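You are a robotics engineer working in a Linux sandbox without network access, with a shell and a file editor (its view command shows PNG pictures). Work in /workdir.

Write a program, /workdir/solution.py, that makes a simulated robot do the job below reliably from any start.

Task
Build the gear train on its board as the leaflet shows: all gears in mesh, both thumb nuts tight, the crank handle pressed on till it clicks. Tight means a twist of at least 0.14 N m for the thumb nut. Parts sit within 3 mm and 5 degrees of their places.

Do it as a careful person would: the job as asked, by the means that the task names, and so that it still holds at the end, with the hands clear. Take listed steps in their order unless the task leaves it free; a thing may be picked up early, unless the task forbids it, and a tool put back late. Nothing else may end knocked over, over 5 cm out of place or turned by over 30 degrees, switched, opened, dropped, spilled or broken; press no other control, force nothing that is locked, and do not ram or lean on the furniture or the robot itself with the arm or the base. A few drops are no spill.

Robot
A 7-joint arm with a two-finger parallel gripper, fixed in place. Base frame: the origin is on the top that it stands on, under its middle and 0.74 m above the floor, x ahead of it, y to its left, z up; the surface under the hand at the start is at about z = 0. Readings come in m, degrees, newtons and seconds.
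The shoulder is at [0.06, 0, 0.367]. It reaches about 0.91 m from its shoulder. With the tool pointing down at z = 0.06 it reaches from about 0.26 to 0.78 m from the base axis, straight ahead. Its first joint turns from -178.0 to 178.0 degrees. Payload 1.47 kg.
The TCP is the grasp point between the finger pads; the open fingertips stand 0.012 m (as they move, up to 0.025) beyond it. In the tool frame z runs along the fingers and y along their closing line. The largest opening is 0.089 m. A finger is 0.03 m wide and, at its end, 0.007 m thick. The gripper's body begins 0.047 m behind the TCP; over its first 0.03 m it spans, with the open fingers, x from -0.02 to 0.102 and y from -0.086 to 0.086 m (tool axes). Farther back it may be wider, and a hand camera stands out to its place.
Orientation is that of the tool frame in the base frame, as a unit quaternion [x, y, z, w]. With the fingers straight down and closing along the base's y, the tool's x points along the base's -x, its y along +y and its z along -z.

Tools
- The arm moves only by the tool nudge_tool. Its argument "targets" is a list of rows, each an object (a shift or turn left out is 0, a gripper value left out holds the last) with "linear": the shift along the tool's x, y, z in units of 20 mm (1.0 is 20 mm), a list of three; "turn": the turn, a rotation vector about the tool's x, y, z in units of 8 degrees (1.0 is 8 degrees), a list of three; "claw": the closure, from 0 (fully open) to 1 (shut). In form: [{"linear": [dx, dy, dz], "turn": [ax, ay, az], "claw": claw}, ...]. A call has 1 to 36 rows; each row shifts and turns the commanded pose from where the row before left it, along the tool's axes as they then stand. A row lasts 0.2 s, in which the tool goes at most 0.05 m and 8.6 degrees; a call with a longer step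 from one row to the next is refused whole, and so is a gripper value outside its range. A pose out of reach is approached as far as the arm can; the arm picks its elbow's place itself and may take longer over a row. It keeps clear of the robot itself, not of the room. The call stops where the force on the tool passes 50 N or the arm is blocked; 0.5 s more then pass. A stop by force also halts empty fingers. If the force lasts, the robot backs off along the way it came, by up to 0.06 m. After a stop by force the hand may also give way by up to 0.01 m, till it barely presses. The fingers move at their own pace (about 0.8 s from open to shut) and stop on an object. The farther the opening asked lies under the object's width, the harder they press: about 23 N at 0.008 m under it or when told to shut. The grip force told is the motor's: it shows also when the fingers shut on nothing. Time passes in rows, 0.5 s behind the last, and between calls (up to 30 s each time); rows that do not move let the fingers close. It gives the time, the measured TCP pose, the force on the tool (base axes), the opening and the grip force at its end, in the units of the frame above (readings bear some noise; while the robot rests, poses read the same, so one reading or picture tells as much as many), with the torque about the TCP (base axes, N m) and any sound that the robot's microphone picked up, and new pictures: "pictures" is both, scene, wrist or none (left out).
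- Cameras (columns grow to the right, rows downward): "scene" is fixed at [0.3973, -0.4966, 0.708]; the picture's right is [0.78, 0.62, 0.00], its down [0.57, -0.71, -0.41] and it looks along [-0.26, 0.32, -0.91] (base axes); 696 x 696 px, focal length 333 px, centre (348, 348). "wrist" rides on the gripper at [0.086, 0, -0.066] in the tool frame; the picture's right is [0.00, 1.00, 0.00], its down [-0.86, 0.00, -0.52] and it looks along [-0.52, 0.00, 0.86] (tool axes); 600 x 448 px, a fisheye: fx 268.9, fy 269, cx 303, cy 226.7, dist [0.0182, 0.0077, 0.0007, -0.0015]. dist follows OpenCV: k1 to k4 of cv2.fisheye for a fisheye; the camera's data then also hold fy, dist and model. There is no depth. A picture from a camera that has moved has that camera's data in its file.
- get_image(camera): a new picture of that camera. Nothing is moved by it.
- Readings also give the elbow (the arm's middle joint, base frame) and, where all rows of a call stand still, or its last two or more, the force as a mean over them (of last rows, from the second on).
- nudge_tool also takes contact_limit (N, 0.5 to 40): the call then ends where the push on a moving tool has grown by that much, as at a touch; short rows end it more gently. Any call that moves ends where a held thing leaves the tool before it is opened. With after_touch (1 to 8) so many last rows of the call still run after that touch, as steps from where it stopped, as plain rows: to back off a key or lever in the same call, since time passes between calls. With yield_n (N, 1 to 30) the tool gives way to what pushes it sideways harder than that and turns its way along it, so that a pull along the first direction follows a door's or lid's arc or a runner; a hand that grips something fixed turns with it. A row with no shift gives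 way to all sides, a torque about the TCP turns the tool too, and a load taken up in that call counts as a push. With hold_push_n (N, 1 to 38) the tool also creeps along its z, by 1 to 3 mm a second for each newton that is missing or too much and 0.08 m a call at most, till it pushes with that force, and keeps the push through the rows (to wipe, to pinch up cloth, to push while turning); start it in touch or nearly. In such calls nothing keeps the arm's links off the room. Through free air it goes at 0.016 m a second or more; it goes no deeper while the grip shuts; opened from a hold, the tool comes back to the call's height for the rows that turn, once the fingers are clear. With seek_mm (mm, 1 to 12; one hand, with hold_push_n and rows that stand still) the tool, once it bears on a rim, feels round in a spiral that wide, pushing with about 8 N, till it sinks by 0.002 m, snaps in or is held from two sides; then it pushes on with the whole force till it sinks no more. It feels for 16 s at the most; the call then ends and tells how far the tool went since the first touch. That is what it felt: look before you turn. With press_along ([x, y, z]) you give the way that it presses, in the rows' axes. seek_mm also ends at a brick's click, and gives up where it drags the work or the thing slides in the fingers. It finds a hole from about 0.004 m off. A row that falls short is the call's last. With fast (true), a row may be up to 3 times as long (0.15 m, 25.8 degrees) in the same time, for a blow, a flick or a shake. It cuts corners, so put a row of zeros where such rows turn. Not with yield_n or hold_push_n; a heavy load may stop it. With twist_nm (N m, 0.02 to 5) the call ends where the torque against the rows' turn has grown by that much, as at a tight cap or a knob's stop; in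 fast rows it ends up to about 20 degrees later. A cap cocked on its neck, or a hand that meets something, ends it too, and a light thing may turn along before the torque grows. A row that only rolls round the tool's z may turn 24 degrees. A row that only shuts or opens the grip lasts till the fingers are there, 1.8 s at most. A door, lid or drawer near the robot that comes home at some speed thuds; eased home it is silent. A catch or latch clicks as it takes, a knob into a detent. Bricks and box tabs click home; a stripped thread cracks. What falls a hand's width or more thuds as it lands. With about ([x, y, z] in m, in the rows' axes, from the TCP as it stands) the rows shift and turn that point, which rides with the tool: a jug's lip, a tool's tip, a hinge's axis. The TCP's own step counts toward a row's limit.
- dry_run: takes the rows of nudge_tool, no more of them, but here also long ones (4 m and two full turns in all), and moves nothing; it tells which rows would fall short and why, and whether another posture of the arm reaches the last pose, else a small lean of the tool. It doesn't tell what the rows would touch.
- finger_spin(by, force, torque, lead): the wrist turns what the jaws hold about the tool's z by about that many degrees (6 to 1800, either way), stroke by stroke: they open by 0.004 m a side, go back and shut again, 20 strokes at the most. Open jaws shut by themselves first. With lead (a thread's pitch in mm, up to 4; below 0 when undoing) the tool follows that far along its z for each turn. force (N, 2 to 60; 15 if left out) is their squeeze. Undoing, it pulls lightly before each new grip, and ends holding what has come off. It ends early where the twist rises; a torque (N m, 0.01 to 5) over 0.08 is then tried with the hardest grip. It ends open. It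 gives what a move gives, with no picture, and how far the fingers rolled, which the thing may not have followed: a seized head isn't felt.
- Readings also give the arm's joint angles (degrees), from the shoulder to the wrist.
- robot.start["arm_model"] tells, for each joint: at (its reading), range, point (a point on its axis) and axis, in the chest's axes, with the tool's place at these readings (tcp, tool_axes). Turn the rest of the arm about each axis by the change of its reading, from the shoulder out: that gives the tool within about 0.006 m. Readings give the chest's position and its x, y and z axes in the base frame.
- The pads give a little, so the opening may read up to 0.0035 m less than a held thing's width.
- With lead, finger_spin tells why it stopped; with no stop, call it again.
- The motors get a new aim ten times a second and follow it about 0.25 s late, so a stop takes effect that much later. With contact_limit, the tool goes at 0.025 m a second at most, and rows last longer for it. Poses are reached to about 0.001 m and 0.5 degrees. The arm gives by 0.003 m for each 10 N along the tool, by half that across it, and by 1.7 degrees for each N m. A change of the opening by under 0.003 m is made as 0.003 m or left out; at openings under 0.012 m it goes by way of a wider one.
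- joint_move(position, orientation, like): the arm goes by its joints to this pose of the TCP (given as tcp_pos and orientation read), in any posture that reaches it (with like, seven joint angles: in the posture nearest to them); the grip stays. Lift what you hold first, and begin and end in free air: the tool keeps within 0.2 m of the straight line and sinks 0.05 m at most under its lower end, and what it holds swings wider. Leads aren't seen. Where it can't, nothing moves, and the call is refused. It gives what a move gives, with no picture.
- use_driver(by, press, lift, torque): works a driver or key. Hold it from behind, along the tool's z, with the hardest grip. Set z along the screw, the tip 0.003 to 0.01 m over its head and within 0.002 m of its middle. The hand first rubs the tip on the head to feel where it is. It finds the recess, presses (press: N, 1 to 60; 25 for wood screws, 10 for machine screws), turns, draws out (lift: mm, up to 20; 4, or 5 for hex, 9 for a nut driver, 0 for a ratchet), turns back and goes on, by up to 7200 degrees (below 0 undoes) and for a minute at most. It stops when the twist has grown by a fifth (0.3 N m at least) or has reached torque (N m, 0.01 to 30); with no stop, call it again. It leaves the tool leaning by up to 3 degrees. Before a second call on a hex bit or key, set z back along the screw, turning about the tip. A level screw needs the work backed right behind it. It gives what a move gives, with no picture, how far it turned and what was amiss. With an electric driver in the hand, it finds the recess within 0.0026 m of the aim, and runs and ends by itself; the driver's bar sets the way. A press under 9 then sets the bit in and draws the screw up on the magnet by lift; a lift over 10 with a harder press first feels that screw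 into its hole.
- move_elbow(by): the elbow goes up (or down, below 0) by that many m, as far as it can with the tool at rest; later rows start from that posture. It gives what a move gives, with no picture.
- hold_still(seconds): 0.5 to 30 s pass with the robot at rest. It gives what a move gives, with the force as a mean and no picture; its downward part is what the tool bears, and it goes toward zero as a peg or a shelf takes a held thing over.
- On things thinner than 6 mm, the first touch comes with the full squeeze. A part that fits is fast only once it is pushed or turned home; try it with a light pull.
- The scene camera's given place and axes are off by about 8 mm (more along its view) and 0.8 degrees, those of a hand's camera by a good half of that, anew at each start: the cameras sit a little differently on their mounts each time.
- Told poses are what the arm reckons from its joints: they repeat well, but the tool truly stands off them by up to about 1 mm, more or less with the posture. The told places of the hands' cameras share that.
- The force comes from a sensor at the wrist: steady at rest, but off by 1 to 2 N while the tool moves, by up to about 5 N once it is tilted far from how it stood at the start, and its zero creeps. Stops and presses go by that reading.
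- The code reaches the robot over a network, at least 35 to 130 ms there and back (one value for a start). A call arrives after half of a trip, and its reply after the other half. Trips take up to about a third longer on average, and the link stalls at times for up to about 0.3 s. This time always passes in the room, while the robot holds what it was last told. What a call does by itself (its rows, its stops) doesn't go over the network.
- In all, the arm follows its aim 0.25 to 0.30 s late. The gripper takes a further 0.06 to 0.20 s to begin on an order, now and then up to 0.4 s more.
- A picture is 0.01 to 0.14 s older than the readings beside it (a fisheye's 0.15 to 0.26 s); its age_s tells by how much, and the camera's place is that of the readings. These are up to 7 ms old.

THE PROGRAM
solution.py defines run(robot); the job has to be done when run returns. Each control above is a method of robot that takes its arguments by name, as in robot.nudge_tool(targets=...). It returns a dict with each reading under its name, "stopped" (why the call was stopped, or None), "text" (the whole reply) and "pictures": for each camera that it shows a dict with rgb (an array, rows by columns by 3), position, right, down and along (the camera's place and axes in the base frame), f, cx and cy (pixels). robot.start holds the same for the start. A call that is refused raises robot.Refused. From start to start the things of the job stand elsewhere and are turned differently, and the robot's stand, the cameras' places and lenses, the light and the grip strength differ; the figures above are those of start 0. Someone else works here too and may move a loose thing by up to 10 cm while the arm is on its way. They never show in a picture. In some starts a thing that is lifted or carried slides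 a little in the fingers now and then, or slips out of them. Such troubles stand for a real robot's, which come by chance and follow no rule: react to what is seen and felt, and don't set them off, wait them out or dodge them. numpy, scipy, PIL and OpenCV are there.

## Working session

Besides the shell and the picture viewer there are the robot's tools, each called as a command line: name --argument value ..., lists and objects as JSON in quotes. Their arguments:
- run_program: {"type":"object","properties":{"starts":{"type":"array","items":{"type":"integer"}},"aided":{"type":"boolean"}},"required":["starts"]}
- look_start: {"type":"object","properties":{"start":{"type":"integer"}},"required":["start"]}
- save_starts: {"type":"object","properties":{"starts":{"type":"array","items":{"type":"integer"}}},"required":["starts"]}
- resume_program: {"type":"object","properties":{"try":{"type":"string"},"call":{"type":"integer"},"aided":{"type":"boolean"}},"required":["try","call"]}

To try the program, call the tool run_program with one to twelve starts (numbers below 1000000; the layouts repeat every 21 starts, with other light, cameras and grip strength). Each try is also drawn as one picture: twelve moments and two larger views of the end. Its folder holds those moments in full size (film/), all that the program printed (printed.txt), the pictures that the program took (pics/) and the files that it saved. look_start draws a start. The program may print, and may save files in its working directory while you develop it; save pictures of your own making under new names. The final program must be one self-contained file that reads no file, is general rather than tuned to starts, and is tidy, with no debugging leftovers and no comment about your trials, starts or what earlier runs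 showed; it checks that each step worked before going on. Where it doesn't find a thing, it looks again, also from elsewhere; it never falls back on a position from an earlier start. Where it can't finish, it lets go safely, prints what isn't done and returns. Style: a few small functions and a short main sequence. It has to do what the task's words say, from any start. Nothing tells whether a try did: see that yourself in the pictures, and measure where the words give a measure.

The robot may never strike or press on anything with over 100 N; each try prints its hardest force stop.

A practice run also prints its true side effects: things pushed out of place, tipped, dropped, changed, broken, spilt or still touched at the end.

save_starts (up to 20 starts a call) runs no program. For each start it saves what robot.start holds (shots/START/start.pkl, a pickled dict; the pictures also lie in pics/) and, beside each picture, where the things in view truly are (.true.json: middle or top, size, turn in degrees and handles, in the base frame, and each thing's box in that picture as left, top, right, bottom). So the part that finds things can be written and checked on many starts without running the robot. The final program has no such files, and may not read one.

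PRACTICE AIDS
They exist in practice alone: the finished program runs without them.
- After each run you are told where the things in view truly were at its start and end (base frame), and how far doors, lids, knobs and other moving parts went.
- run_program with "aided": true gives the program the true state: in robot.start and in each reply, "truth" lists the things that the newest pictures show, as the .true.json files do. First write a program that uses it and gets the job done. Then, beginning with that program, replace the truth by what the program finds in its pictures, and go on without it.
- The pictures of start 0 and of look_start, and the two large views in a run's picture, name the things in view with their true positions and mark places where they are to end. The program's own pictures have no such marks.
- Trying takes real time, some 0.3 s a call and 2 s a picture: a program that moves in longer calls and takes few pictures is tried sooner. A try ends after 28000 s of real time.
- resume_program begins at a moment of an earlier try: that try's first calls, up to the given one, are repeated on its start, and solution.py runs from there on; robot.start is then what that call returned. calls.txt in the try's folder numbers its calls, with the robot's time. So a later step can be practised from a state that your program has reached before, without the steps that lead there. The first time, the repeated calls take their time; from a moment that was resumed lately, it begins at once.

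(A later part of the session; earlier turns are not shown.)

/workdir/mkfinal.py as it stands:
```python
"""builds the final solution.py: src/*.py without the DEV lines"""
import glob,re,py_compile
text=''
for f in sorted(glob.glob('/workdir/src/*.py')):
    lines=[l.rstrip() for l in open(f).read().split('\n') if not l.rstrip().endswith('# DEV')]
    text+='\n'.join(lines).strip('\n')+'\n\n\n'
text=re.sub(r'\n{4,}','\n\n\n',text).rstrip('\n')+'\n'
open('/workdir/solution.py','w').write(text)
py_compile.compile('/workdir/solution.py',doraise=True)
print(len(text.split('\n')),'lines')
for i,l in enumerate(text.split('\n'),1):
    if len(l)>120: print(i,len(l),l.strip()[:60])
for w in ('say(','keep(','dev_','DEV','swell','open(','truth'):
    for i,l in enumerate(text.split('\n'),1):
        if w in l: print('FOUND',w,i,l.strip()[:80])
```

```bash
cd /workdir && python mkfinal.py && sed -n 1,480p solution.py
```

```text
1700 lines
FOUND swell 964 Blur and chamfers change how large a thing looks, so the fit may swell the shape
FOUND swell 966 swell = shift(*shape.middle) @ np.diag([1 + (x[6] - 0.08) / shape.radius] * 3 + 
FOUND swell 967 return [(view, view.pose, base @ motion(x) @ tail @ swell, shape.edges) for view
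"""Builds the gear train of the leaflet.  Lengths are in mm, angles in degrees, poses are 4x4."""
import collections
import contextlib
import functools
import itertools

import cv2
import numpy as np
from scipy.spatial.transform import Rotation


class Trouble(Exception):
    """A step did not work out."""


# ---------------------------------------------------------------- poses

def shift(x=0.0, y=0.0, z=0.0):
    pose = np.eye(4)
    pose[:3, 3] = x, y, z
    return pose


def turn(x=0.0, y=0.0, z=0.0):
    pose = np.eye(4)
    pose[:3, :3] = Rotation.from_rotvec([x, y, z], degrees=True).as_matrix()
    return pose


def motion(six):
    return shift(*six[:3]) @ turn(*six[3:6])


def rotvec(pose):
    return Rotation.from_matrix(pose[:3, :3]).as_rotvec(degrees=True)


def apply(pose, points):
    return np.asarray(points, float) @ pose[:3, :3].T + pose[:3, 3]


def heading(pose):
    return np.degrees(np.arctan2(pose[1, 0], pose[0, 0]))


def tilt(pose):
    return np.degrees(np.arccos(np.clip(pose[2, 2], -1, 1)))


def wrap(angle, period=360.0):
    return (angle + period / 2) % period - period / 2


def downward(yaw, lean=0.0):
    """The tool pointing down, its camera side toward yaw; lean tips the wrist to that side."""
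    return turn(z=yaw) @ turn(y=lean) @ turn(x=180)


inv = np.linalg.inv
norm = np.linalg.norm


# ---------------------------------------------------------------- shapes

def star(radii, x=0.0, repeat=1):
    """An outline from radii at even angles round (x, 0)."""
    r = np.tile(np.asarray(radii, float), repeat)
    a = np.linspace(0, 2 * np.pi, len(r), endpoint=False)
    return np.column_stack([x + r * np.cos(a), r * np.sin(a)])


def disc(radius, x=0.0):
    return star([radius], x, 48)


def hexagon(flats):
    return star([flats / np.sqrt(3)], 0, 6)


def oblong(x, y, length, width):
    return np.array([[-1, -1], [1, -1], [1, 1], [-1, 1]]) * [length / 2, width / 2] + [x, y]


def hull(points):
    return cv2.convexHull(np.float32(points[:, :2]))[:, 0]


def trace(outline, spacing, z):
    """Rows of point, tangent and outward normal along an outline at height z."""
    sides = np.roll(outline, -1, 0) - outline
    lengths = norm(sides, axis=1)
    along = np.arange(spacing / 2, lengths.sum(), spacing)
    i = np.searchsorted(np.cumsum(lengths), along)
    tangent, zero = (sides / lengths[:, None])[i], np.zeros(len(i))
    point = outline[i] + tangent * (along - (np.cumsum(lengths) - lengths)[i])[:, None]
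    return np.column_stack([point, zero + z, tangent, zero, tangent[:, ::-1] * [1, -1], zero])


class Shape:
    """Upright prisms (outline, foot, top) with holes (outline, top); crown is the prism that tells its turn."""
    CELL = 0.25

    def __init__(self, *solids, holes=(), crown=None):
        self.crown = crown and Shape(solids[crown])
        self.solids, self.holes, corners = solids, holes, np.vstack([solid[0] for solid in solids])
        self.low, self.top = corners.min(0) - 3, max([solid[2] for solid in solids] + [hole[1] for hole in holes])
        self.middle = np.r_[(corners.min(0) + corners.max(0)) / 2, self.top / 2]
        self.radius, self.width = norm(corners - self.middle[:2], axis=1).max(), np.ptp(corners[:, 1])

    def heights(self):
        heights = np.zeros((2 * (self.middle[:2] - self.low) / self.CELL).astype(int)[::-1], np.float32)
        for outline, top in [solid[::2] for solid in self.solids] + [(hole[0], 0) for hole in self.holes]:
            cv2.fillPoly(heights, [np.int32((outline - self.low) / self.CELL * 16)], top, shift=4)
        return heights

    def rims(self):
        rims = [trace(outline, 1.2, z) * np.repeat([1, 1, -1], 3) for outline, top in self.holes for z in (0, top)]
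        for outline, foot, top in self.solids:
            for z, level in ((foot, foot + 0.1), (top, top - 0.1)):
                rim = trace(outline, 1.2, z)
                rims.append(rim[self.height(rim[:, :3] + 0.6 * rim[:, 6:]) < level])
        return np.vstack(rims)

    def height(self, points):
        i = np.clip(np.int32((points[..., :2] - self.low) / self.CELL + 0.5), 0, np.array(self.heights.shape[::-1]) - 1)
        return self.heights[i[..., 1], i[..., 0]]

    def edges(self, eye):
        """Points and tangents of the edges that are seen from eye (all in the shape's frame)."""
        edges = [self.rims]
        for outline, foot, top in self.solids:
            sides = np.roll(outline, -1, 0) - outline
            out = sides[:, ::-1] * [1, -1] / norm(sides, axis=1)[:, None]
            facing = ((eye[:2] - outline) * out).sum(1) > 0
            for i in np.flatnonzero((facing != np.roll(facing, 1)) & (norm(sides, axis=1) < 12)):
                edges += [[[*outline[i], z, 0, 0, 1, *(out[i] + out[i - 1]) / 2, 0]]
                          for z in np.arange(foot + 1.5, top - 1, 1.5)]
        point, tangent, out = np.split(np.vstack(edges), 3, axis=1)
        ray = (eye - point) / norm(eye - point, axis=1)[:, None]
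        path = point + 0.45 * out + ray * np.linspace(0.05, 1, 32)[:, None, None] ** 2 * (self.top + self.radius)
        hidden = ((path[..., 2] < self.height(path)) & (path[..., 2] > 0)).any(0)
        return point[~hidden], tangent[~hidden]

    def corners(self, pose):
        """The corners of each prism, at a pose."""
        return [apply(pose, np.vstack([np.insert(outline, 2, z, axis=1) for z in (foot, top)]))
                for outline, foot, top in self.solids]

    def shadow(self, pose, eye):
        """Outlines on the table behind the shape, as seen from eye."""
        return [hull(eye[:2] + (points - eye)[:, :2] * eye[2] / np.maximum(eye[2] - points[:, 2:], 20))
                for points in self.corners(pose)]


def wheel(teeth, root, tip, foot_width, tip_width):
    half = np.arcsin(np.array([-foot_width / root, -tip_width / tip, tip_width / tip, foot_width / root]) / 2)
    angles = (np.arange(teeth)[:, None] * 2 * np.pi / teeth + half).ravel()
    return np.tile([root, tip, tip, root], teeth)[:, None] * np.column_stack([np.cos(angles), np.sin(angles)])


def tube(height):
    return Shape((disc(9.75), 0.25, height - 0.25), holes=[(disc(4.3), height - 0.25)])


BOARD_TOP, PITCH, SHAFT_TOPS = 18.0, 52.5, (76.0, 89.0, 76.0, 89.0, 76.0)
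SLAB = oblong(0.25, 1.2, 338, 120.4)
LABELS = oblong(-141.15, 0, 20.2, 12.3), oblong(0, -52.9, 130.3, 12.3), oblong(134.95, -52.9, 26.4, 12.4)
MARKS = np.vstack([trace(SLAB, 6, BOARD_TOP)] + [trace(label, 2.5, BOARD_TOP) for label in LABELS])
BOARD = Shape((SLAB, 0, BOARD_TOP), *[(disc(4, (i - 2) * PITCH), BOARD_TOP, top) for i, top in enumerate(SHAFT_TOPS)])
FACE = Shape((oblong(0.25, 1.2, 332, 114), BOARD_TOP, BOARD_TOP))
FITTINGS = Shape(*BOARD.solids[1:], *[(disc(11, (i - 2) * PITCH), BOARD_TOP, 21) for i in range(5)],
                 *[(label, BOARD_TOP, BOARD_TOP) for label in LABELS])
PLATE_TOP = 101.0
PLATE = Shape((oblong(-7, 50, 270, 344), 70, PLATE_TOP), (disc(102), 0, PLATE_TOP + 1), (disc(84, 60), PLATE_TOP, 400))
LEAFLET = Shape(*[(oblong(0, (y + 198) / 2, 423, 198 - y), 0, (y + 9) * 1.66) for y in range(-3, 150, 4)])
WALL = Shape((oblong(0, 541, 3000, 220), 0, 2000))
LARGE, SMALL = wheel(30, 34.4, 39.7, 4.6, 1.0), wheel(12, 11.9, 17.1, 3.6, 1.0)
DOUBLE = Shape((LARGE, 0.5, 9), (disc(34.3), 9, 10), (SMALL, 10, 21), (disc(11.8), 21, 22), holes=[(disc(4.05), 22)],
               crown=2)
OUTPUT = Shape((LARGE, 0.5, 9), (disc(34.3), 9, 10), (disc(9.9), 10, 12), (hexagon(15.5), 12, 23),
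               holes=[(disc(4.05), 24)], crown=3)
PINION = Shape((SMALL, 0.5, 10), (disc(11.8), 10, 11), (disc(10), 11, 47), (hexagon(15.5), 47, 57),
               holes=[(disc(4.05), 58)], crown=3)
HANDLE = Shape((disc(8.25), 0.3, 25.7))
BAR = Shape(*[(oblong(x, 0, 40, 16), 0, 9.6) for x in (-PITCH / 2, PITCH / 2)],
            *[(disc(11, x), 0, 9.6) for x in (-PITCH, 0, PITCH)],
            holes=[(disc(4.3, x), 9.6) for x in (-PITCH, 0, PITCH)])
NUT = Shape((star(13.05 + np.cos(np.arange(8) * np.pi / 4), 0, 6), 0, 14), holes=[(disc(4.1), 14)])
NUT.rims = np.vstack([NUT.rims, trace(disc(6.63), 1.0, 14.05)])  # its brass insert
CRANK = Shape((disc(12.4), 0, 9.8), (oblong(19.5, 0, 17, 14), 0, 9.8), (disc(7.7, 28), 0, 9.8),
              (disc(3.2, 28), 9.8, 21), holes=[(hexagon(16), 9.8)])
WINDER = Shape(*CRANK.solids[:3], (disc(8.25, 28), 10, 35.6), holes=CRANK.holes)  # the crank with its handle on
POINTER = Shape((disc(12.4), 0, 9.6), (np.array([[10, -7.2], [37, -0.5], [37, 0.5], [10, 7.2]]), 0, 9.6),
                holes=[(hexagon(16), 9.6)])


# ---------------------------------------------------------------- pictures

CAMERA = np.array([86.0, 0.0, -66.0])


def fingertip(opening):
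    """How far the fingertips stand beyond the TCP."""
    return np.sqrt(55.0 ** 2 - (opening / 2 - 8.9) ** 2) - 30.0


def hand_boxes(opening):
    """Boxes (low corner, high corner) round the fingers and the gripper's body, in the tool frame."""
    half, tip = opening / 2, fingertip(opening)
    finger = [((-15.5, half, tip - 22), (15.5, half + 7.5, tip)),
              ((-15.5, half, tip - 42), (15.5, half + 13, tip - 17)),
              ((-17, half + 3, tip - 58), (17, half + 30, tip - 40)),
              ((-17, 8, -65), (17, half + 42, tip - 50))]
    other = [((a[0], -b[1], a[2]), (b[0], -a[1], b[2])) for a, b in finger]
    return np.array(finger + other + [((-26, -45, -75), (26, 45, -47)), ((-38, -60, -150), (38, 60, -75))])


class View:
    """A picture with the pose of its camera; mount corrects the told pose."""

    def __init__(self, picture, mount=np.zeros(6), tool=None, opening=0.0):
        self.lens, self.tool, self.opening = picture, tool, opening
        self.rgb = cv2.GaussianBlur(picture["rgb"].astype(np.float32), (0, 0), 0.7)
        self.told = shift(*np.multiply(picture["position"], 1000))
        axes = np.column_stack([picture[k] for k in ("right", "down", "along")])
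        self.told[:3, :3] = Rotation.from_matrix(axes).as_matrix()
        self.pose = self.told @ motion(mount)

    def project(self, points, pose=None):
        lens = self.lens
        x, y, z = np.moveaxis(apply(inv(self.pose if pose is None else pose), points), -1, 0)
        if lens.get("model") == "fisheye":
            r = np.hypot(x, y) + 1e-9
            t = np.arctan2(r, z)
            scale = t * np.polyval([*lens["dist"][::-1], 1], np.minimum(t, 1.5) ** 2) / r
        else:
            scale = 1 / np.maximum(z, 1e-3)
        return np.stack([lens["cx"] + lens["f"] * x * scale,
                         lens["cy"] + lens.get("fy", lens["f"]) * y * scale], -1)

    def sample(self, pixels):
        return cv2.remap(self.rgb, pixels.astype(np.float32), None, cv2.INTER_LINEAR)

    def shows(self, points, margin=0.5):
        """Which points lie in the picture and are not behind the hand."""
        uv = self.project(points)
        size = np.array(self.rgb.shape[1::-1])
        seen = ((uv > 4) & (uv < size - 5)).all(-1)
        if self.tool is None:
            return seen
        seen &= norm(uv - [self.lens["cx"], self.lens["cy"]], axis=-1) < 285
        eye = apply(inv(self.tool), self.pose[:3, 3])
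        ray = apply(inv(self.tool), points) - eye + 1e-9
        for low, high in hand_boxes(self.opening):
            a, b = (low - margin - eye) / ray, (high + margin - eye) / ray
            enter, leave = np.minimum(a, b).max(-1), np.maximum(a, b).min(-1)
            seen &= (enter > leave) | (enter > 1) | (leave < 0)
        return seen

    def match(self, points, tangents, reach):
        """The nearest strong colour edge across each model edge: pixel, normal and weight."""
        uv = self.project(points)
        normal = (self.project(points + 0.1 * tangents) - uv)[:, ::-1] * [-1, 1]
        normal /= norm(normal, axis=1)[:, None] + 1e-12
        offsets = np.arange(-reach - 1, reach + 1.01, 0.25)
        colours = self.sample(uv[:, None] + offsets[:, None] * normal[:, None])
        slope = norm(colours[:, 4:] - colours[:, :-4], axis=-1) / np.sqrt(colours.mean((1, 2)) + 10)[:, None]
        before, peak, after, offsets = slope[:, :-2], slope[:, 1:-1], slope[:, 2:], offsets[3:-3]
        score = peak * ((peak >= before) & (peak > after)) * np.exp(-0.7 * (offsets / reach) ** 2)
        best = np.arange(len(uv)), score.argmax(1)
        a, b, c = before[best], peak[best], after[best]
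        found = offsets[best[1]] + np.clip(0.125 * (a - c) / (a - 2 * b + c - 1e-9), -0.2, 0.2)
        return uv + found[:, None] * normal, normal, np.clip(b - 0.35, 0, 1) * (score[best] > 0)


def fit(model, spread, reaches):
    """Fits model edges to the pictures.

    model(x) lists (view, camera pose, thing's pose, edges function); x has the prior 0 +- spread.
    Returns x and the share of the edges that was found."""
    spread = np.asarray(spread, float)
    x = np.zeros(len(spread))
    for reach in reaches:
        found = []
        for view, camera, thing, edges in model(x):
            placed = view.pose @ inv(camera) @ thing
            points, tangents = edges(apply(inv(thing), camera[:3, 3]))
            seen = view.shows(apply(placed, points))
            points = np.vstack([points[seen], points[:1]])
            tangents = np.vstack([tangents[seen], tangents[:1]])
            found.append((points, *view.match(apply(placed, points), tangents @ placed[:3, :3].T, reach)))

        def misses(y):
            return np.concatenate([((view.project(apply(thing, points), camera) - uv) * normal).sum(1)
                                   for (view, camera, thing, _), (points, uv, normal, _) in zip(model(y), found)])

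        strength, miss = np.concatenate([f[3] for f in found]), misses(x)
        slopes = np.column_stack([(misses(x + 0.01 * d) - miss) / 0.01 for d in np.diag(spread)])
        step = np.zeros(len(x))
        for _ in range(8):
            weight = strength / (1 + ((miss + slopes @ step) / (0.25 * reach)) ** 2)
            step = -np.linalg.solve(slopes.T * weight @ slopes + np.eye(len(x)),
                                    slopes.T @ (weight * miss) + x / np.maximum(spread, 1e-9))
        x = x + step * spread
    return x, np.mean((np.abs(miss + slopes @ step) < 0.7) & (strength > 0.2))


def board_edges(eye):
    return MARKS[:, :3], MARKS[:, 3:6]


# ---------------------------------------------------------------- the arm

SHOULDER = np.array([60.0, 0.0, 367.0])
LIMITS = np.array([[-165, -80, -60, 36, -100, -88, -163], [165, 112, 60, 180, 100, 170, 163]])
SLANTS = (0, 0.3, -0.3, 0.6, -0.6, 1.2, -1.2)


def polar(pose):
    """Distance and direction of a pose from the arm's first axis."""
    x, y = pose[:2, 3] - SHOULDER[:2]
    return np.hypot(x, y), np.degrees(np.arctan2(y, x))


def postures(pose):
    """All joint angles that reach a pose, at steps of the last joint."""
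    def about(axis, angles):
        return Rotation.from_rotvec(np.multiply.outer(angles, np.eye(3)[axis])).as_matrix()

    upper, fore = np.array([52.5, 0, 293.0]), np.array([77.5, 0, 342.5])
    q7 = np.radians(np.arange(-163, 163.1, 1.0))
    wrist = pose[:3, :3] @ np.diag([-1, -1, 1]) @ about(2, -q7)
    v = (SHOULDER - pose[:3, 3]) @ wrist + [-76, 0, 247]
    cosine = ((v ** 2).sum(1) - upper @ upper - fore @ fore) / (2 * norm(upper) * norm(fore))
    q4 = np.arccos(np.clip(cosine, -1, 1)) + np.arctan2(*upper[::2]) + np.arctan2(*fore[::2])
    u = about(1, -q4) @ -upper - fore * [-1, 1, 1]
    sine, found = -v[:, 1] / u[:, 0], []
    for q5 in (np.arcsin(np.clip(sine, -1, 1)), np.pi - np.arcsin(np.clip(sine, -1, 1))):
        q6 = np.arctan2(u[:, 0] * np.cos(q5), u[:, 2]) - np.arctan2(v[:, 0], v[:, 2])
        m = wrist @ about(1, -q6) @ about(2, -q5) @ about(1, -q4)
        for s in (1, -1):
            q = [np.arctan2(s * m[:, 1, 2], s * m[:, 0, 2]), s * np.arccos(np.clip(m[:, 2, 2], -1, 1)),
                 np.arctan2(s * m[:, 2, 1], -s * m[:, 2, 0]), q4, q5, q6, q7]
            found.append(wrap(np.degrees(np.column_stack(q)))[(abs(cosine) < 1) & (abs(sine) < 1)])
    found = np.vstack(found)
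    found[:, [0, 2]] += (found[:, 2] * (abs(found[:, 1]) < 2))[:, None] * [1, -1]  # both turn about the same axis
    return found[((found >= LIMITS[0]) & (found <= LIMITS[1])).all(1)]


def usual(pose):
    """The joint angles with the elbow most nearly upright, or None where the pose is out of reach."""
    return min(postures(pose), key=lambda joints: abs(joints[2]), default=None)


def between(start, end, step=45.0, angle=8.0):
    """Poses on the straight way from start to end."""
    way, spin = end[:3, 3] - start[:3, 3], rotvec(inv(start) @ end)
    count = int(max(norm(way) / step, norm(spin) / angle) + 0.999) or 1
    return [shift(*way * i / count) @ start @ turn(*spin * i / count) for i in range(1, count + 1)]


def across(start, end):
    """Poses from start to end on a way that keeps off the robot's column and within the wrist's roll."""
    def split(pose):
        side = np.cross([0, 0, -1], pose[:3, 2])
        lean = side / (norm(side) + 1e-12) * (180 - tilt(pose))
        return np.r_[pose[:3, 3], lean, wrap(heading(turn(*-lean) @ pose) - polar(pose)[1]), polar(pose)[0]]

    a, b, fine = split(start), split(end), []
    for t in np.linspace(0, 1, 121):
        x, y, z, *lean, roll, distance = a + t * (b - a)
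        radius, azimuth = polar(shift(x, y))
        radius = max(radius, min(235, distance + 300 * t * (1 - t)))
        fine.append(shift(SHOULDER[0], 0, z) @ turn(z=azimuth) @ shift(radius) @ turn(z=-azimuth) @ turn(*lean)
                    @ downward(azimuth + roll))
    poses = [start]
    for pose, following in zip(fine, fine[1:]):
        step = inv(poses[-1]) @ following
        if norm(step[:3, 3]) > 40 or norm(rotvec(step)) > 8.3:
            poses.append(pose)
    return poses + [end]


def rows(start, poses):
    steps = [inv(a) @ b for a, b in zip([start, *poses], poses)]
    return [{"linear": (step[:3, 3] / 20).tolist(), "turn": (rotvec(step) / 8).tolist()} for step in steps]


class Arm:
    """The robot with its latest readings; goal is the pose that it was last told."""

    def __init__(self, robot):
        self.robot, self.mount, self.held, self.clicked = robot, np.zeros(6), None, False
        self.read(robot.start)
        self.goal = self.pose

    def read(self, reply):
        self.reply = reply
        self.pose = shift(*np.multiply(reply["tcp_pos"], 1000))
        self.pose[:3, :3] = Rotation.from_quat(reply["orientation"]).as_matrix()
        self.opening, self.joints = 1000 * reply["grip_width"], np.array(reply["joint angles"])
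        self.clicked |= any(sound in str(reply.get("heard")) for sound in ("snap", "click"))

    def follow(self, poses, opening=None, **options):
        """Runs through the poses, a row each; tells whether it got to the end."""
        targets = rows(self.goal, [p for a, b in zip([self.goal, *poses], poses) for p in between(a, b, 49, 8.5)])
        if opening is not None:
            targets[0]["claw"] = float(np.clip(1 - opening / 89, 0, 1))
        for i in range(0, len(targets), 36):
            self.read(self.robot.nudge_tool(targets=targets[i:i + 36], **options))
            if self.reply["stopped"] or "out of reach" in self.reply["text"]:
                self.goal = self.pose
                return False
        self.goal = poses[-1]
        return True

    def move(self, pose, step=45.0, **options):
        return self.follow(between(self.goal, pose, step), **options)

    def rise(self, by, step=45.0, **options):
        return self.move(shift(z=by) @ self.goal, step, **options)

    def climb(self, height, step):
        """Goes up to a height, slanting from or toward the robot where the way straight up is out of reach."""
        self.rise(height - self.goal[2, 3], step)
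        while height - self.goal[2, 3] > 1 and not self.reply["stopped"]:
            rise, outward = min(height - self.goal[2, 3], 50), turn(z=polar(self.goal)[1])[:3, 0]
            ends = [shift(*rise * (slant * outward + [0, 0, 1])) @ self.goal for slant in SLANTS]
            way = next(filter(self.can, (between(self.goal, end, step) for end in ends)), None)
            if not (way and self.follow(way)):
                break

    def settle(self, pose):
        """Makes up for what the arm is off a pose nearby."""
        for _ in range(3):
            error = pose @ inv(self.pose)
            if norm(pose[:3, 3] - self.pose[:3, 3]) > 0.25 or norm(rotvec(error)) > 0.4:
                self.move(error @ self.goal, 6)

    def grip(self, opening):
        self.follow([self.goal], opening)

    def look(self):
        self.follow([self.goal] * 2, pictures="wrist")
        return View(self.reply["pictures"]["wrist"], self.mount, self.pose, self.opening)

    def can(self, poses):
        """Whether the arm gets through the poses without falling short."""
        poses = poses[::-(len(poses) // 36 + 1)][::-1]
        return "would fall short" not in self.robot.dry_run(targets=rows(self.goal, poses))["text"]

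    def unwind(self, pose):
        """Goes to a pose by the joints, into the usual posture."""
        with contextlib.suppress(self.robot.Refused):
            self.read(self.robot.joint_move(position=(pose[:3, 3] / 1000).tolist(), like=usual(pose).tolist(),
                                            orientation=Rotation.from_matrix(pose[:3, :3]).as_quat().tolist()))
            self.goal = self.pose if self.reply["stopped"] else pose


# ---------------------------------------------------------------- parts and surroundings

# The jaws close to width at x, with the fingertips down to floor and the hand at one of the yaws, or so much deeper.
Hold = collections.namedtuple("Hold", "width floor yaws x deeper", defaults=(range(0, 360, 15), 0.0, 0.0))
# A way to rest: the part's pose in a frame on the table, the turn after which it looks the same, its holds.
Rest = collections.namedtuple("Rest", "pose period holds")
TENTHS, SIXTHS, ALONG = range(0, 360, 36), range(0, 360, 60), (0, 180)
ASKEW = [yaw + off for yaw in ALONG for off in (0, -10, 10)]
CROSSWISE = [yaw + 90 for yaw in ASKEW]


class Kind:
    """A kind of part.  It is fitted by its first hold.  One with a girth can also lie, its foot toward x, and is then
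    held at one of the levels over its foot; a gear can lie upside down, and the finished crank on either side."""

    def __init__(self, name, colour, shape, period, *holds, girth=None, slope=0.0, levels=(15, 23)):
        self.name, self.colour, self.shape = name, colour, shape
        self.rests = [Rest(np.eye(4), period, holds)]
        if girth:
```

```bash
cd /workdir && sed -n 480,900p solution.py
```

```text
        if girth:
            pose = shift(z=girth / 2 + 0.32 * slope) @ turn(y=-90 - slope) @ shift(z=-shape.top / 2)
            spots = [min(shape.top / 2 - level, 0) for level in levels] if shape.top > 20 else [0]
            self.rests.append(Rest(pose, 360, [Hold(girth, 1.5, ALONG, x) for x in spots] + [
                Hold(girth, 1.5, ASKEW, spots[0]), Hold(shape.top + 0.4 * slope, 1.5, CROSSWISE)]))
        elif name.endswith("gear"):
            self.rests.append(Rest(shift(z=shape.top) @ turn(x=180), 60,
                                   [Hold(79, 4.5, TENTHS, deeper=6), Hold(79, shape.top - 9, range(0, 360, 12))]))
        elif shape is WINDER:
            self.rests += [Rest(shift(z=8.25) @ turn(y=-90) @ turn(z=side) @ shift(-28, 0, -18), 360,
                                [Hold(17, 1.5, ALONG, -11), Hold(17, 1.5, ASKEW, -13)]) for side in (-98.5, 98.5)]


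KINDS = {kind.name: kind for kind in (
    Kind("short spacer", "white", tube(11.5), 15, Hold(20, 1.5), girth=20),
    Kind("medium spacer", "teal", tube(23), 15, Hold(20, 9), girth=20),
    Kind("long spacer", "grey", tube(34.5), 15, Hold(20, 18), girth=20),
    Kind("handle", "yellow", HANDLE, 15, Hold(17, 12), girth=17),
    Kind("pinion", "yellow", PINION, 60, Hold(15.5, 48, SIXTHS), Hold(20, 34), girth=20, slope=10, levels=(36, 42)),
    *[Kind(colour + " gear", colour, DOUBLE, 60, Hold(33.3, 11.5, range(15, 360, 30)))
      for colour in ("blue", "red", "green")],
    Kind("output gear", "orange", OUTPUT, 60, Hold(15.5, 13.5, SIXTHS), Hold(17.5, 13.5)),
    Kind("bridge bar", "white", BAR, 180, Hold(22, 1.5, ALONG), *[Hold(22, 1.5, ASKEW, x) for x in (0, -PITCH, PITCH)]),
    Kind("thumb nut", "black", NUT, 60, Hold(25.5, 2.5, SIXTHS), Hold(27, 2.5), girth=25.5),
    Kind("crank", "red", CRANK, 360, Hold(25, 1.5, ALONG), Hold(48, 1.5, CROSSWISE, 11.6),
         Hold(6.4, 11.5, x=28)),
    Kind("crank with handle", "red", WINDER, 360, Hold(25, 1.5, ALONG), Hold(17, 22, x=28)),
    Kind("pointer", "blue", POINTER, 360, Hold(25, 1.5, ALONG),
         Hold(25, 1.5, [yaw + off for yaw in ASKEW for off in (-14, 14)]), Hold(49, 1.5, CROSSWISE, 12)))}


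class Part:
    def __init__(self, kind, frame, lying=False, score=0.0):
        self.kind, self.frame, self.lying, self.score = kind, frame, lying, score
        self.rest = kind.rests[lying]
        self.capsized = tilt(self.rest.pose) > 170
        self.plain = not (self.capsized or (lying and kind.shape is WINDER))  # a single picture tells how it rests

    @property
    def pose(self):
        return self.frame @ self.rest.pose

    @property
    def middle(self):
        return apply(self.pose, self.kind.shape.middle)


def skin(low, high, step):
    """Points on the faces of a box."""
    grid = np.stack(np.meshgrid(*[np.linspace(a, b, int((b - a) / step) + 2) for a, b in zip(low, high)]), -1)
    return grid[((grid == low) | (grid == high)).any(-1)]


@functools.lru_cache
def hand_points(opening, margin):
    """Points on the hand, its camera and the wrist, grown by a margin except toward the gap between the fingers."""
    wide = [((64, -22, -100), (106, 22, -45)), ((26, -15, -150), (70, 15, -80)),
            ((-72, -35, -165), (-38, 35, -95)), ((-52, -52, -300), (52, 52, -150))]
    return np.vstack([skin(low - [margin, margin * (low[1] < 0), 0], high + [margin, margin * (high[1] > 0), 0],
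                           5 if high[2] > -48 else 12) for low, high in np.vstack([hand_boxes(opening), wide])])


def forearm_points(pose, joints):
    """Points on the underside of the wrist and the forearm."""
    wrist = pose @ turn(z=180 - joints[6]) @ shift(76, 0, -247) @ turn(y=-joints[5])
    ball = np.vstack([np.insert(disc(radius)[::4], 2, z, axis=1) for radius, z in ((60, -12), (45, -42), (20, -58))])
    return (apply(wrist, np.outer(np.linspace(0, -340, 12), [0, 0, 1]))[:, None] + ball).reshape(-1, 3)


class Scene:
    """What stands on the table, as a map of heights."""
    CELL, LOW, SIZE = 2.0, np.array([-400.0, -1100.0]), (1100, 750)

    def __init__(self, board, wood=None):
        self.board, self.wood, self.loose, self.built, self.barred = board, wood, [], [], []
        self.bare, self.handle_on, self.fallen = np.zeros(self.SIZE, bool), False, None
        self.leaflets = [board @ shift(x, 185) for x in (-55, 55)]  # where it may be, until it has been measured

    def shaft(self, index, z=0.0):
        return self.board @ shift((index - 2) * PITCH, 0, z)

    def remote(self, part):
        """Whether a thing lies so far from the board that it may belong to someone else's work."""
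        return abs(apply(inv(self.board), part.middle)[0]) > 570

    def home(self):
        """A pose in free air, high over the board."""
        azimuth = polar(self.board)[1]
        return shift(SHOULDER[0], 0, 290) @ turn(z=azimuth) @ shift(310) @ downward(0)

    def heights(self):
        grid = np.zeros(self.SIZE, np.float32)
        things = [(PLATE, np.eye(4)), (BOARD, self.board), (WALL, self.board)]
        things += [(LEAFLET, pose) for pose in self.leaflets]
        things += [(part.kind.shape, part.pose) for part in self.loose + self.built]
        prisms = [points for shape, pose in things for points in shape.corners(pose)]
        for points in sorted(prisms, key=lambda points: points[:, 2].max()):
            cells = np.round((hull(points) - self.LOW) / self.CELL * 16).astype(np.int32)
            cv2.fillConvexPoly(grid, cells, points[:, 2].max(), shift=4)
        return grid

    def gap(self, grid, pose, points, tuck=0.0):
        """The least height of the points, at a pose, over what is under them; up to tuck they fit under the plate."""
        points = apply(pose, points)
        floor = grid[self.cells(points)]
        return (points[:, 2] - floor * ((floor != PLATE_TOP) | (points[:, 2] > tuck))).min()

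    def arm_gap(self, grid, pose, joints):
        """The same for the forearm; the robot keeps clear of its own column."""
        points = forearm_points(pose, joints)
        return self.gap(grid, np.eye(4), points[norm(points[:, :2] - SHOULDER[:2], axis=1) > 88])

    def cells(self, points):
        i = np.clip(np.round((points[:, :2] - self.LOW) / self.CELL).astype(int), 0, np.array(self.SIZE[::-1]) - 1)
        return i[:, 1], i[:, 0]


# ---------------------------------------------------------------- getting about

def strain(scene, grid, pose):
    """How far the elbow has to swing aside for a pose; infinite where it is out of reach or the forearm lacks room."""
    barred = any(norm((pose - other)[:2, 3]) < 30 and norm(rotvec(inv(other) @ pose)) < 25 for other in scene.barred)
    joints = None if barred or abs(wrap(heading(pose) - polar(pose)[1])) > 152 else usual(pose)
    return np.inf if joints is None or scene.arm_gap(grid, pose, joints) < 0 else abs(joints[2])


def route(arm, scene, target, opening, load=None, margin=12):
    """A way to a pose that stays low but clears everything; load is points carried with the hand."""
    between_fingers = skin((-15.5 - margin, -opening / 2, 24), (15.5 + margin, opening / 2, 25), 5)
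    grid, points = scene.heights(), np.vstack([hand_points(round(opening), margin), between_fingers])
    grid[grid == PLATE.top] = PLATE_TOP  # the column is passed by, not flown over
    if norm(target[:2, 3] - arm.goal[:2, 3]) > 40:
        grid = np.maximum(grid, max([part.pose[2, 3] + part.kind.shape.top for part in scene.loose], default=60))
    if load is not None:
        points = np.vstack([points] + [load + [x, y, 0] for x in (-margin, margin) for y in (-margin, margin)])
    ends = [shift(z=min(arm.goal[2, 3], target[2, 3]) - pose[2, 3]) @ pose for pose in (arm.goal, target)]
    way = across(*ends)
    lifts = np.array([margin - min(scene.gap(grid, pose, points) for pose in between(a, b, 12) + [a])
                      for a, b in zip(way, way[1:])])
    lifts = np.maximum(np.r_[lifts, target[2, 3] - ends[1][2, 3]], np.r_[arm.goal[2, 3] - ends[0][2, 3], lifts])
    for i, pose in enumerate(way):
        joints = usual(shift(z=lifts[i]) @ pose)
        if joints is not None:
            lifts[i] += max(margin - scene.arm_gap(grid, shift(z=lifts[i]) @ pose, joints), 0)
    lifts = (lifts - 22.0 * abs(np.subtract.outer(*[np.arange(len(way))] * 2))).max(1).clip(0)
    if lifts.max() > 300:
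        return None
    way = [shift(z=lift) @ pose for lift, pose in zip(lifts, way)]
    return between(arm.goal, way[0], 30) + way + [way[-1]] * 2 + between(way[-1], target, 30)


def passage(arm, scene, target, opening, load=None, then=()):
    """A way to a pose that also allows the poses that are to follow, or None; the arm may first go home to unwind."""
    opening, home = max(arm.opening, opening or 0), scene.home()
    contorted = np.abs(arm.joints[[2, 4]]).max() > 95 and norm(target[:2, 3] - arm.goal[:2, 3]) > 60
    poses = route(arm, scene, target, opening, load)
    if poses is None or (not contorted and arm.can([*poses, *then])):
        return poses
    if contorted or norm(arm.goal - home) > 1:
        way = route(arm, scene, home, opening, load)
        if not (way and arm.can(way) and arm.follow(way)):
            arm.climb(home[2, 3], 12)
        arm.unwind(home)
        poses = route(arm, scene, target, opening, load)
        if poses is not None and arm.can([*poses, *then]):
            return poses
    return None


def travel(arm, scene, target, opening=None, load=None, then=(), poses=None):
    """Goes to a pose, by the given poses or by a way that it finds."""
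    poses = poses or passage(arm, scene, target, opening, load, then)
    if poses is None or not arm.follow(poses, opening):
        if arm.held:
            arm.held.check(arm)
        scene.barred.append(target)
        raise Trouble("the way is barred")
    joints = usual(target)
    if joints is not None and abs(arm.joints[2]) > abs(joints[2]) + 20:
        arm.read(arm.robot.move_elbow(by=0.25))


def viewpoints(scene, point, distance, toward, leaning):
    """Poses that show the point, if possible with the camera toward a direction and the hand leaning so far."""
    grid, azimuth = scene.heights(), polar(shift(*point))[1]
    wanted = 0 if toward is None else wrap(toward - azimuth)
    choices = sorted(itertools.product(range(-45, 30, 10), range(-180, 180, 20), (0, 40, 80)),
                     key=lambda c: abs(c[0] - leaning) + abs(c[1]) / (5 if toward is None else 1) + c[2])
    for lean, roll, back in choices:
        eye = CAMERA + (distance + back) * np.array([-0.4, 0, 0.917])
        pose = shift(*point) @ downward(azimuth + wanted + roll, lean) @ shift(*-eye)
        if (polar(pose)[0] > 170 and scene.gap(grid, pose, np.linspace(CAMERA, eye, 30)[:-7]) > 0
                and scene.gap(grid, pose, hand_points(89, 12)) > 13 and strain(scene, grid, pose) < 15):
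            yield pose


def view_of(arm, scene, point, distance, toward=None, leaning=-3):
    """A picture of the point, or None where the arm gets to no viewpoint."""
    for pose in itertools.islice(viewpoints(scene, point, distance, toward, leaning), 4):
        with contextlib.suppress(Trouble):
            travel(arm, scene, pose, 89)
            return arm.look()
    return None


# ---------------------------------------------------------------- finding the board

def plan_view(view, frame, low, high, cell):
    """The picture laid onto the plane of frame: colours, what is seen, and the points."""
    x, y = np.meshgrid(np.arange(low[0], high[0], cell), np.arange(low[1], high[1], cell))
    points = apply(frame, np.dstack([x, y, 0 * x]))
    seen = view.shows(points[::3, ::3], 3) & (apply(inv(view.pose), points[::3, ::3])[..., 2] > 0)
    return view.sample(view.project(points)), np.kron(seen, np.ones((3, 3), bool))[:len(x), :len(x[0])], points


def spot_board(views):
    """Poses at which the pictures show a grey slab with wood around it; the best first."""
    layers = []
    for view in views:
        colours, seen, points = plan_view(view, shift(z=BOARD_TOP), (-50, -800), (850, 800), 5)
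        warmth = np.log((colours[..., 0] + 3) / (colours[..., 2] + 3))
        wood = np.percentile(warmth[seen & (colours.sum(-1) > 120)], 88)
        layers.append([seen & (warmth < wood - 0.35), seen & (abs(warmth - wood) < 0.25), seen])
    grey, wooden, count = np.sum(layers, 0, np.float32)
    grey, wooden = grey / count.clip(1), wooden / count.clip(1)
    x, y = np.meshgrid(*[np.arange(-42, 43) * 5.0] * 2)
    best, yaws = np.zeros_like(grey), np.zeros_like(grey)
    for yaw in range(-180, 0, 3):
        c, s = np.cos(np.radians(yaw)), np.sin(np.radians(yaw))
        beyond = np.maximum(abs(c * x + s * y) - 169, abs(c * y - s * x) - 60)
        rim, ring = np.float32((beyond < 0) & (beyond > -20)), np.float32((beyond > 0) & (beyond < 25))
        score = cv2.filter2D(grey, -1, rim / rim.sum()) * cv2.filter2D(wooden, -1, ring / ring.sum())
        yaws[score > best], best = yaw, np.maximum(best, score)
    best[(points[..., 0] < 80) | (norm(points[..., :2], axis=-1) > 700)] = 0
    while best.max() > 0.2:
        i = np.unravel_index(best.argmax(), best.shape)
        pose = shift(*points[i][:2]) @ turn(z=yaws[i])
        yield pose if apply(inv(pose), SHOULDER)[1] < 0 else pose @ turn(z=180)
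        best[norm(points - points[i], axis=-1) < 200] = 0


def look_round(arm, board):
    """Pictures from all sides of the place where the board is thought to be."""
    scene, (distance, azimuth) = Scene(board), polar(board)
    views = []
    for roll, height, lean in ((-120, 190, 0), (-60, 230, 0), (0, 170, 0), (0, 230, -20), (60, 230, 0), (120, 190, 0)):
        spot = shift(SHOULDER[0]) @ turn(z=azimuth) @ shift(max(distance, 270 - 3 * lean), 0, height)
        with contextlib.suppress(Trouble):
            travel(arm, scene, spot @ downward(roll, lean), 89)
            views.append(arm.look())
    return views


def calibrate(views):
    """Fits the board's pose together with the camera's mount; None where the pictures do not show the board."""
    for guess in itertools.islice(spot_board(views), 2):
        x, share = fit(lambda x: [(v, v.told @ motion(x[:6]), guess @ motion(x[6:]), board_edges) for v in views],
                       [6, 6, 8, 0.7, 0.7, 0.7, 8, 8, 0, 0, 0, 2], [14, 12, 10, 8, 6, 4, 3, 2, 1.5, 1.5])
        if share > 0.65:
            return guess @ motion(x[6:]), x[:6]
    return None


def overviews(arm):
    """Pictures of the whole table: the fixed camera's, then the hand's from high up."""
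    yield View(arm.robot.start["pictures"]["scene"])
    for azimuth in (-45, 0, 45):
        arm.rise(400 - arm.goal[2, 3])
        arm.follow(across(arm.goal, shift(SHOULDER[0], 0, 400) @ turn(z=azimuth) @ shift(300) @ downward(0)))
        yield arm.look()


def find_board(arm):
    """The board's pose and the pictures that it was found in."""
    for overview in overviews(arm):
        for guess in itertools.islice(spot_board([overview]), 2):
            views = look_round(arm, guess)
            found = calibrate(views) if len(views) > 2 else None
            if found:
                board, arm.mount = found
                return board, [View(view.lens, arm.mount, view.tool, view.opening) for view in views]
    raise Trouble("the board was not found")


# ---------------------------------------------------------------- finding the parts

# Colours as log(red / green), log(blue / green) and log brightness, all less those of the table's wood.
TINTS = {"yellow": (0, -1.05, 0.05), "orange": (0.75, -0.33, 0.3), "red": (0.92, 0, 0), "blue": (-0.45, 1.0, -0.1),
         "teal": (-0.87, 0.23, -0.2), "green": (-1.05, -0.2, -0.13),
         "white": (-0.15, 0.23, 0.18), "grey": (-0.13, 0.23, -0.25), "black": (-0.08, 0.13, -0.75)}
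FAMILIES = {("wood",): (0, 0), ("white", "grey", "black"): (-0.13, 0.2), ("yellow",): (0, -0.7),
            ("red", "orange"): (0.6, -0.1), ("blue",): (-0.3, 0.8), ("teal", "green"): (-0.6, 0.03)}


def family_of(colour):
    return [colour in colours for colours in FAMILIES].index(True)


def tint(colours):
    red, green, blue = np.moveaxis(np.log(colours + 8), -1, 0)
    return np.stack([red - green, blue - green, np.maximum(np.maximum(red, green), blue)], -1)


def wood_tint(board, views):
    ring = apply(board, trace(oblong(0, 0, 400, 180), 4, 0)[:, :3])
    return np.median(np.vstack([tint(v.sample(v.project(ring)[None]))[0][v.shows(ring)] for v in views]), axis=0)


class Plan:
    """A picture laid onto the table, with each cell put into a family of colours."""
    CELL, REACH = 1.25, 260

    def __init__(self, scene, view):
        self.eye, self.low = view.pose[:3, 3], view.pose[:2, 3] + 100 * view.pose[:2, 2] - self.REACH
        colours, self.seen, self.points = plan_view(view, np.eye(4), self.low, self.low + 2 * self.REACH, self.CELL)
        self.tints = tint(colours) - np.float32(scene.wood)
        self.family = np.argmin([norm(self.tints[..., :2] - np.float32(hue), axis=-1) for hue in FAMILIES.values()], 0)
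        wood = np.float32(self.seen & (self.family == 0))
        self.tints[..., 2] -= cv2.blur(self.tints[..., 2] * wood, (51, 51)) / (cv2.blur(wood, (51, 51)) + 1e-3)
        self.family[(self.family == 0) & (self.tints[..., 2] < -0.7)] = family_of("black")
        if scene.handle_on:  # the handle counts as a piece of the crank
            yellow = self.family == family_of("yellow")
            self.family[yellow], self.tints[yellow] = family_of("red"), TINTS["red"]
        self.seen &= norm(self.points[..., :2] - self.eye[:2], axis=-1) < 1.4 * self.eye[2]
        self.seen[[0, -1]] = self.seen[:, [0, -1]] = False

    def mask(self, shape, pose, grow=0):
        """The cells that a shape hides."""
        mask = np.zeros(self.seen.shape, np.uint8)
        for outline in shape.shadow(pose, self.eye):
            cv2.fillConvexPoly(mask, np.int32((outline - self.low) / self.CELL * 16), 1, shift=4)
        return cv2.dilate(mask, np.ones((2 * grow + 1,) * 2)) > 0

    def sample(self, image, points):
        """The values of an image of cells at which rows of points are seen."""
        rays = points - self.eye
        cells = (self.eye[:2] - rays[..., :2] * self.eye[2] / rays[..., 2:].clip(max=-1) - self.low) / self.CELL
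        return cv2.remap(np.float32(image), np.float32(cells), None, cv2.INTER_NEAREST)

    def vacant(self, part):
        """Whether bare table is seen in a part's place."""
        shape = part.kind.shape
        points = apply(part.pose, shape.middle + 0.8 * (shape.rims[:, :3] - shape.middle))
        return self.sample(self.seen & (self.family == 0), points[None]).mean() >= 0.6

    def blobs(self, family, known):
        """Outlines of the patches of a family of colours."""
        mask = cv2.morphologyEx(np.uint8(known & (self.family == family)), cv2.MORPH_CLOSE, np.ones((3, 3)))
        outlines = cv2.findContours(mask, cv2.RETR_CCOMP, cv2.CHAIN_APPROX_NONE)[0]
        cv2.fillPoly(mask, [o for o in outlines if 0 < cv2.contourArea(o, True) * self.CELL ** 2 < 450], 1)
        mask = cv2.morphologyEx(mask, cv2.MORPH_OPEN, np.ones((3, 3)))
        outlines = cv2.findContours(mask, cv2.RETR_CCOMP, cv2.CHAIN_APPROX_NONE)[0]
        return [o for o in outlines if -12000 < cv2.contourArea(o, True) * self.CELL ** 2 < -150]

    def match(self, outline, known, part):
        """Slides a part to where its silhouette best covers a patch, and scores the overlap."""
        corner = outline.mean((0, 1)).round() - 80
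        centre = self.low + (corner + 80) * self.CELL
        for _ in range(2):
            outlines = part.kind.shape.shadow(part.pose, self.eye)
            points = np.vstack(outlines)
            off = centre - (points.min(0) + points.max(0)) / 2
            part.frame = shift(*off * (1 - part.middle[2] / self.eye[2])) @ part.frame
        blob, stencil = np.zeros((160, 160), np.float32), np.zeros((132, 132), np.float32)
        cv2.fillPoly(blob, [np.int32(outline - corner)], 1)
        for points in outlines:
            cells = (points + off - self.low) / self.CELL - corner - 14
            cv2.fillConvexPoly(stencil, np.int32(cells * 16), 1, shift=4)
        window = cv2.warpAffine(known, np.c_[np.eye(2), -corner], (160, 160))
        both, shown = (cv2.matchTemplate(image, stencil, cv2.TM_CCORR) for image in (blob * window, window))
        overlap = both / ((blob * window).sum() + (shown + stencil.sum()) / 2 - both + 1)
        y, x = np.unravel_index(overlap.argmax(), overlap.shape)
        part.frame = shift(*np.array([x - 14, y - 14]) * self.CELL * (1 - part.middle[2] / self.eye[2])) @ part.frame
        part.score = overlap.max()
        return part


def identify(scene, plan, known, outline, colours):
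    """The part that best explains a patch."""
    blob = cv2.fillPoly(np.zeros(known.shape, np.uint8), [outline], 1)
    tints = plan.tints[blob > 0]
    seen = np.r_[np.median(tints[:, :2], axis=0), np.percentile(tints[:, 2], 65)]
    spot = plan.points[blob > 0].mean(0)
    rim, ring = (cv2.dilate(blob, np.ones((size, size))) > blob for size in (5, 13))
    if (abs(apply(inv(scene.board), spot)[:2]) < SLAB.max(0)).all():
        spot[2] = BOARD_TOP
    elif (ring * known * (plan.family == 0)).sum() < 0.55 * (ring * known).sum():
        return None
    mixed = 1 - np.isin(plan.family[blob > 0], (0, family_of(colours[0]))).mean()
    flaw, parts = 0.7 * (1 - known[rim].mean()) + 1.5 * max(mixed - 0.22, 0), []
    for kind in KINDS.values():
        if kind.colour not in colours or kind.shape is (CRANK if scene.handle_on else WINDER):
            continue
        miss = norm((seen - TINTS[kind.colour]) * [1, 1, 1 if "grey" in colours else 0.3])
        for lying, rest in enumerate(kind.rests):
            part = Part(kind, shift(*spot), lying)
            if part.plain and 0.35 < blob.sum() / (plan.mask(kind.shape, part.pose).sum() + 1e-9) < 2:
                for yaw in range(0, rest.period, 15 if rest.period > 60 else 60):
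                    parts.append(plan.match(outline, known, Part(kind, shift(*spot) @ turn(z=yaw), lying)))
                    parts[-1].score -= flaw + 0.4 * max(miss - 0.15, 0) + 0.06 * (lying != (kind.name == "handle"))
    return max(parts, key=lambda part: part.score, default=None)


def detect(scene, plan):
    """The loose parts that a picture shows."""
    known = plan.seen & ~plan.mask(PLATE, np.eye(4), 2)
    if len(scene.leaflets) == 1:
        known &= ~plan.mask(LEAFLET, scene.leaflets[0])
    for part in scene.built:
        known &= ~plan.mask(part.kind.shape, part.pose, 3)
    parts = []
    for family, colours in list(enumerate(FAMILIES))[1:]:
        here = np.float32(known & ~plan.mask(BOARD, scene.board, 2) if "grey" in colours else known)
        parts += [identify(scene, plan, here, outline, colours) for outline in plan.blobs(family, here > 0)]
    return [part for part in parts if part and part.score > 0.5]


def observe(scene, view):
    """Brings the list of loose parts up to date with a picture."""
    plan = Plan(scene, view)
    scene.bare[scene.cells(plan.points[plan.seen & (plan.family == 0)])] = True
```

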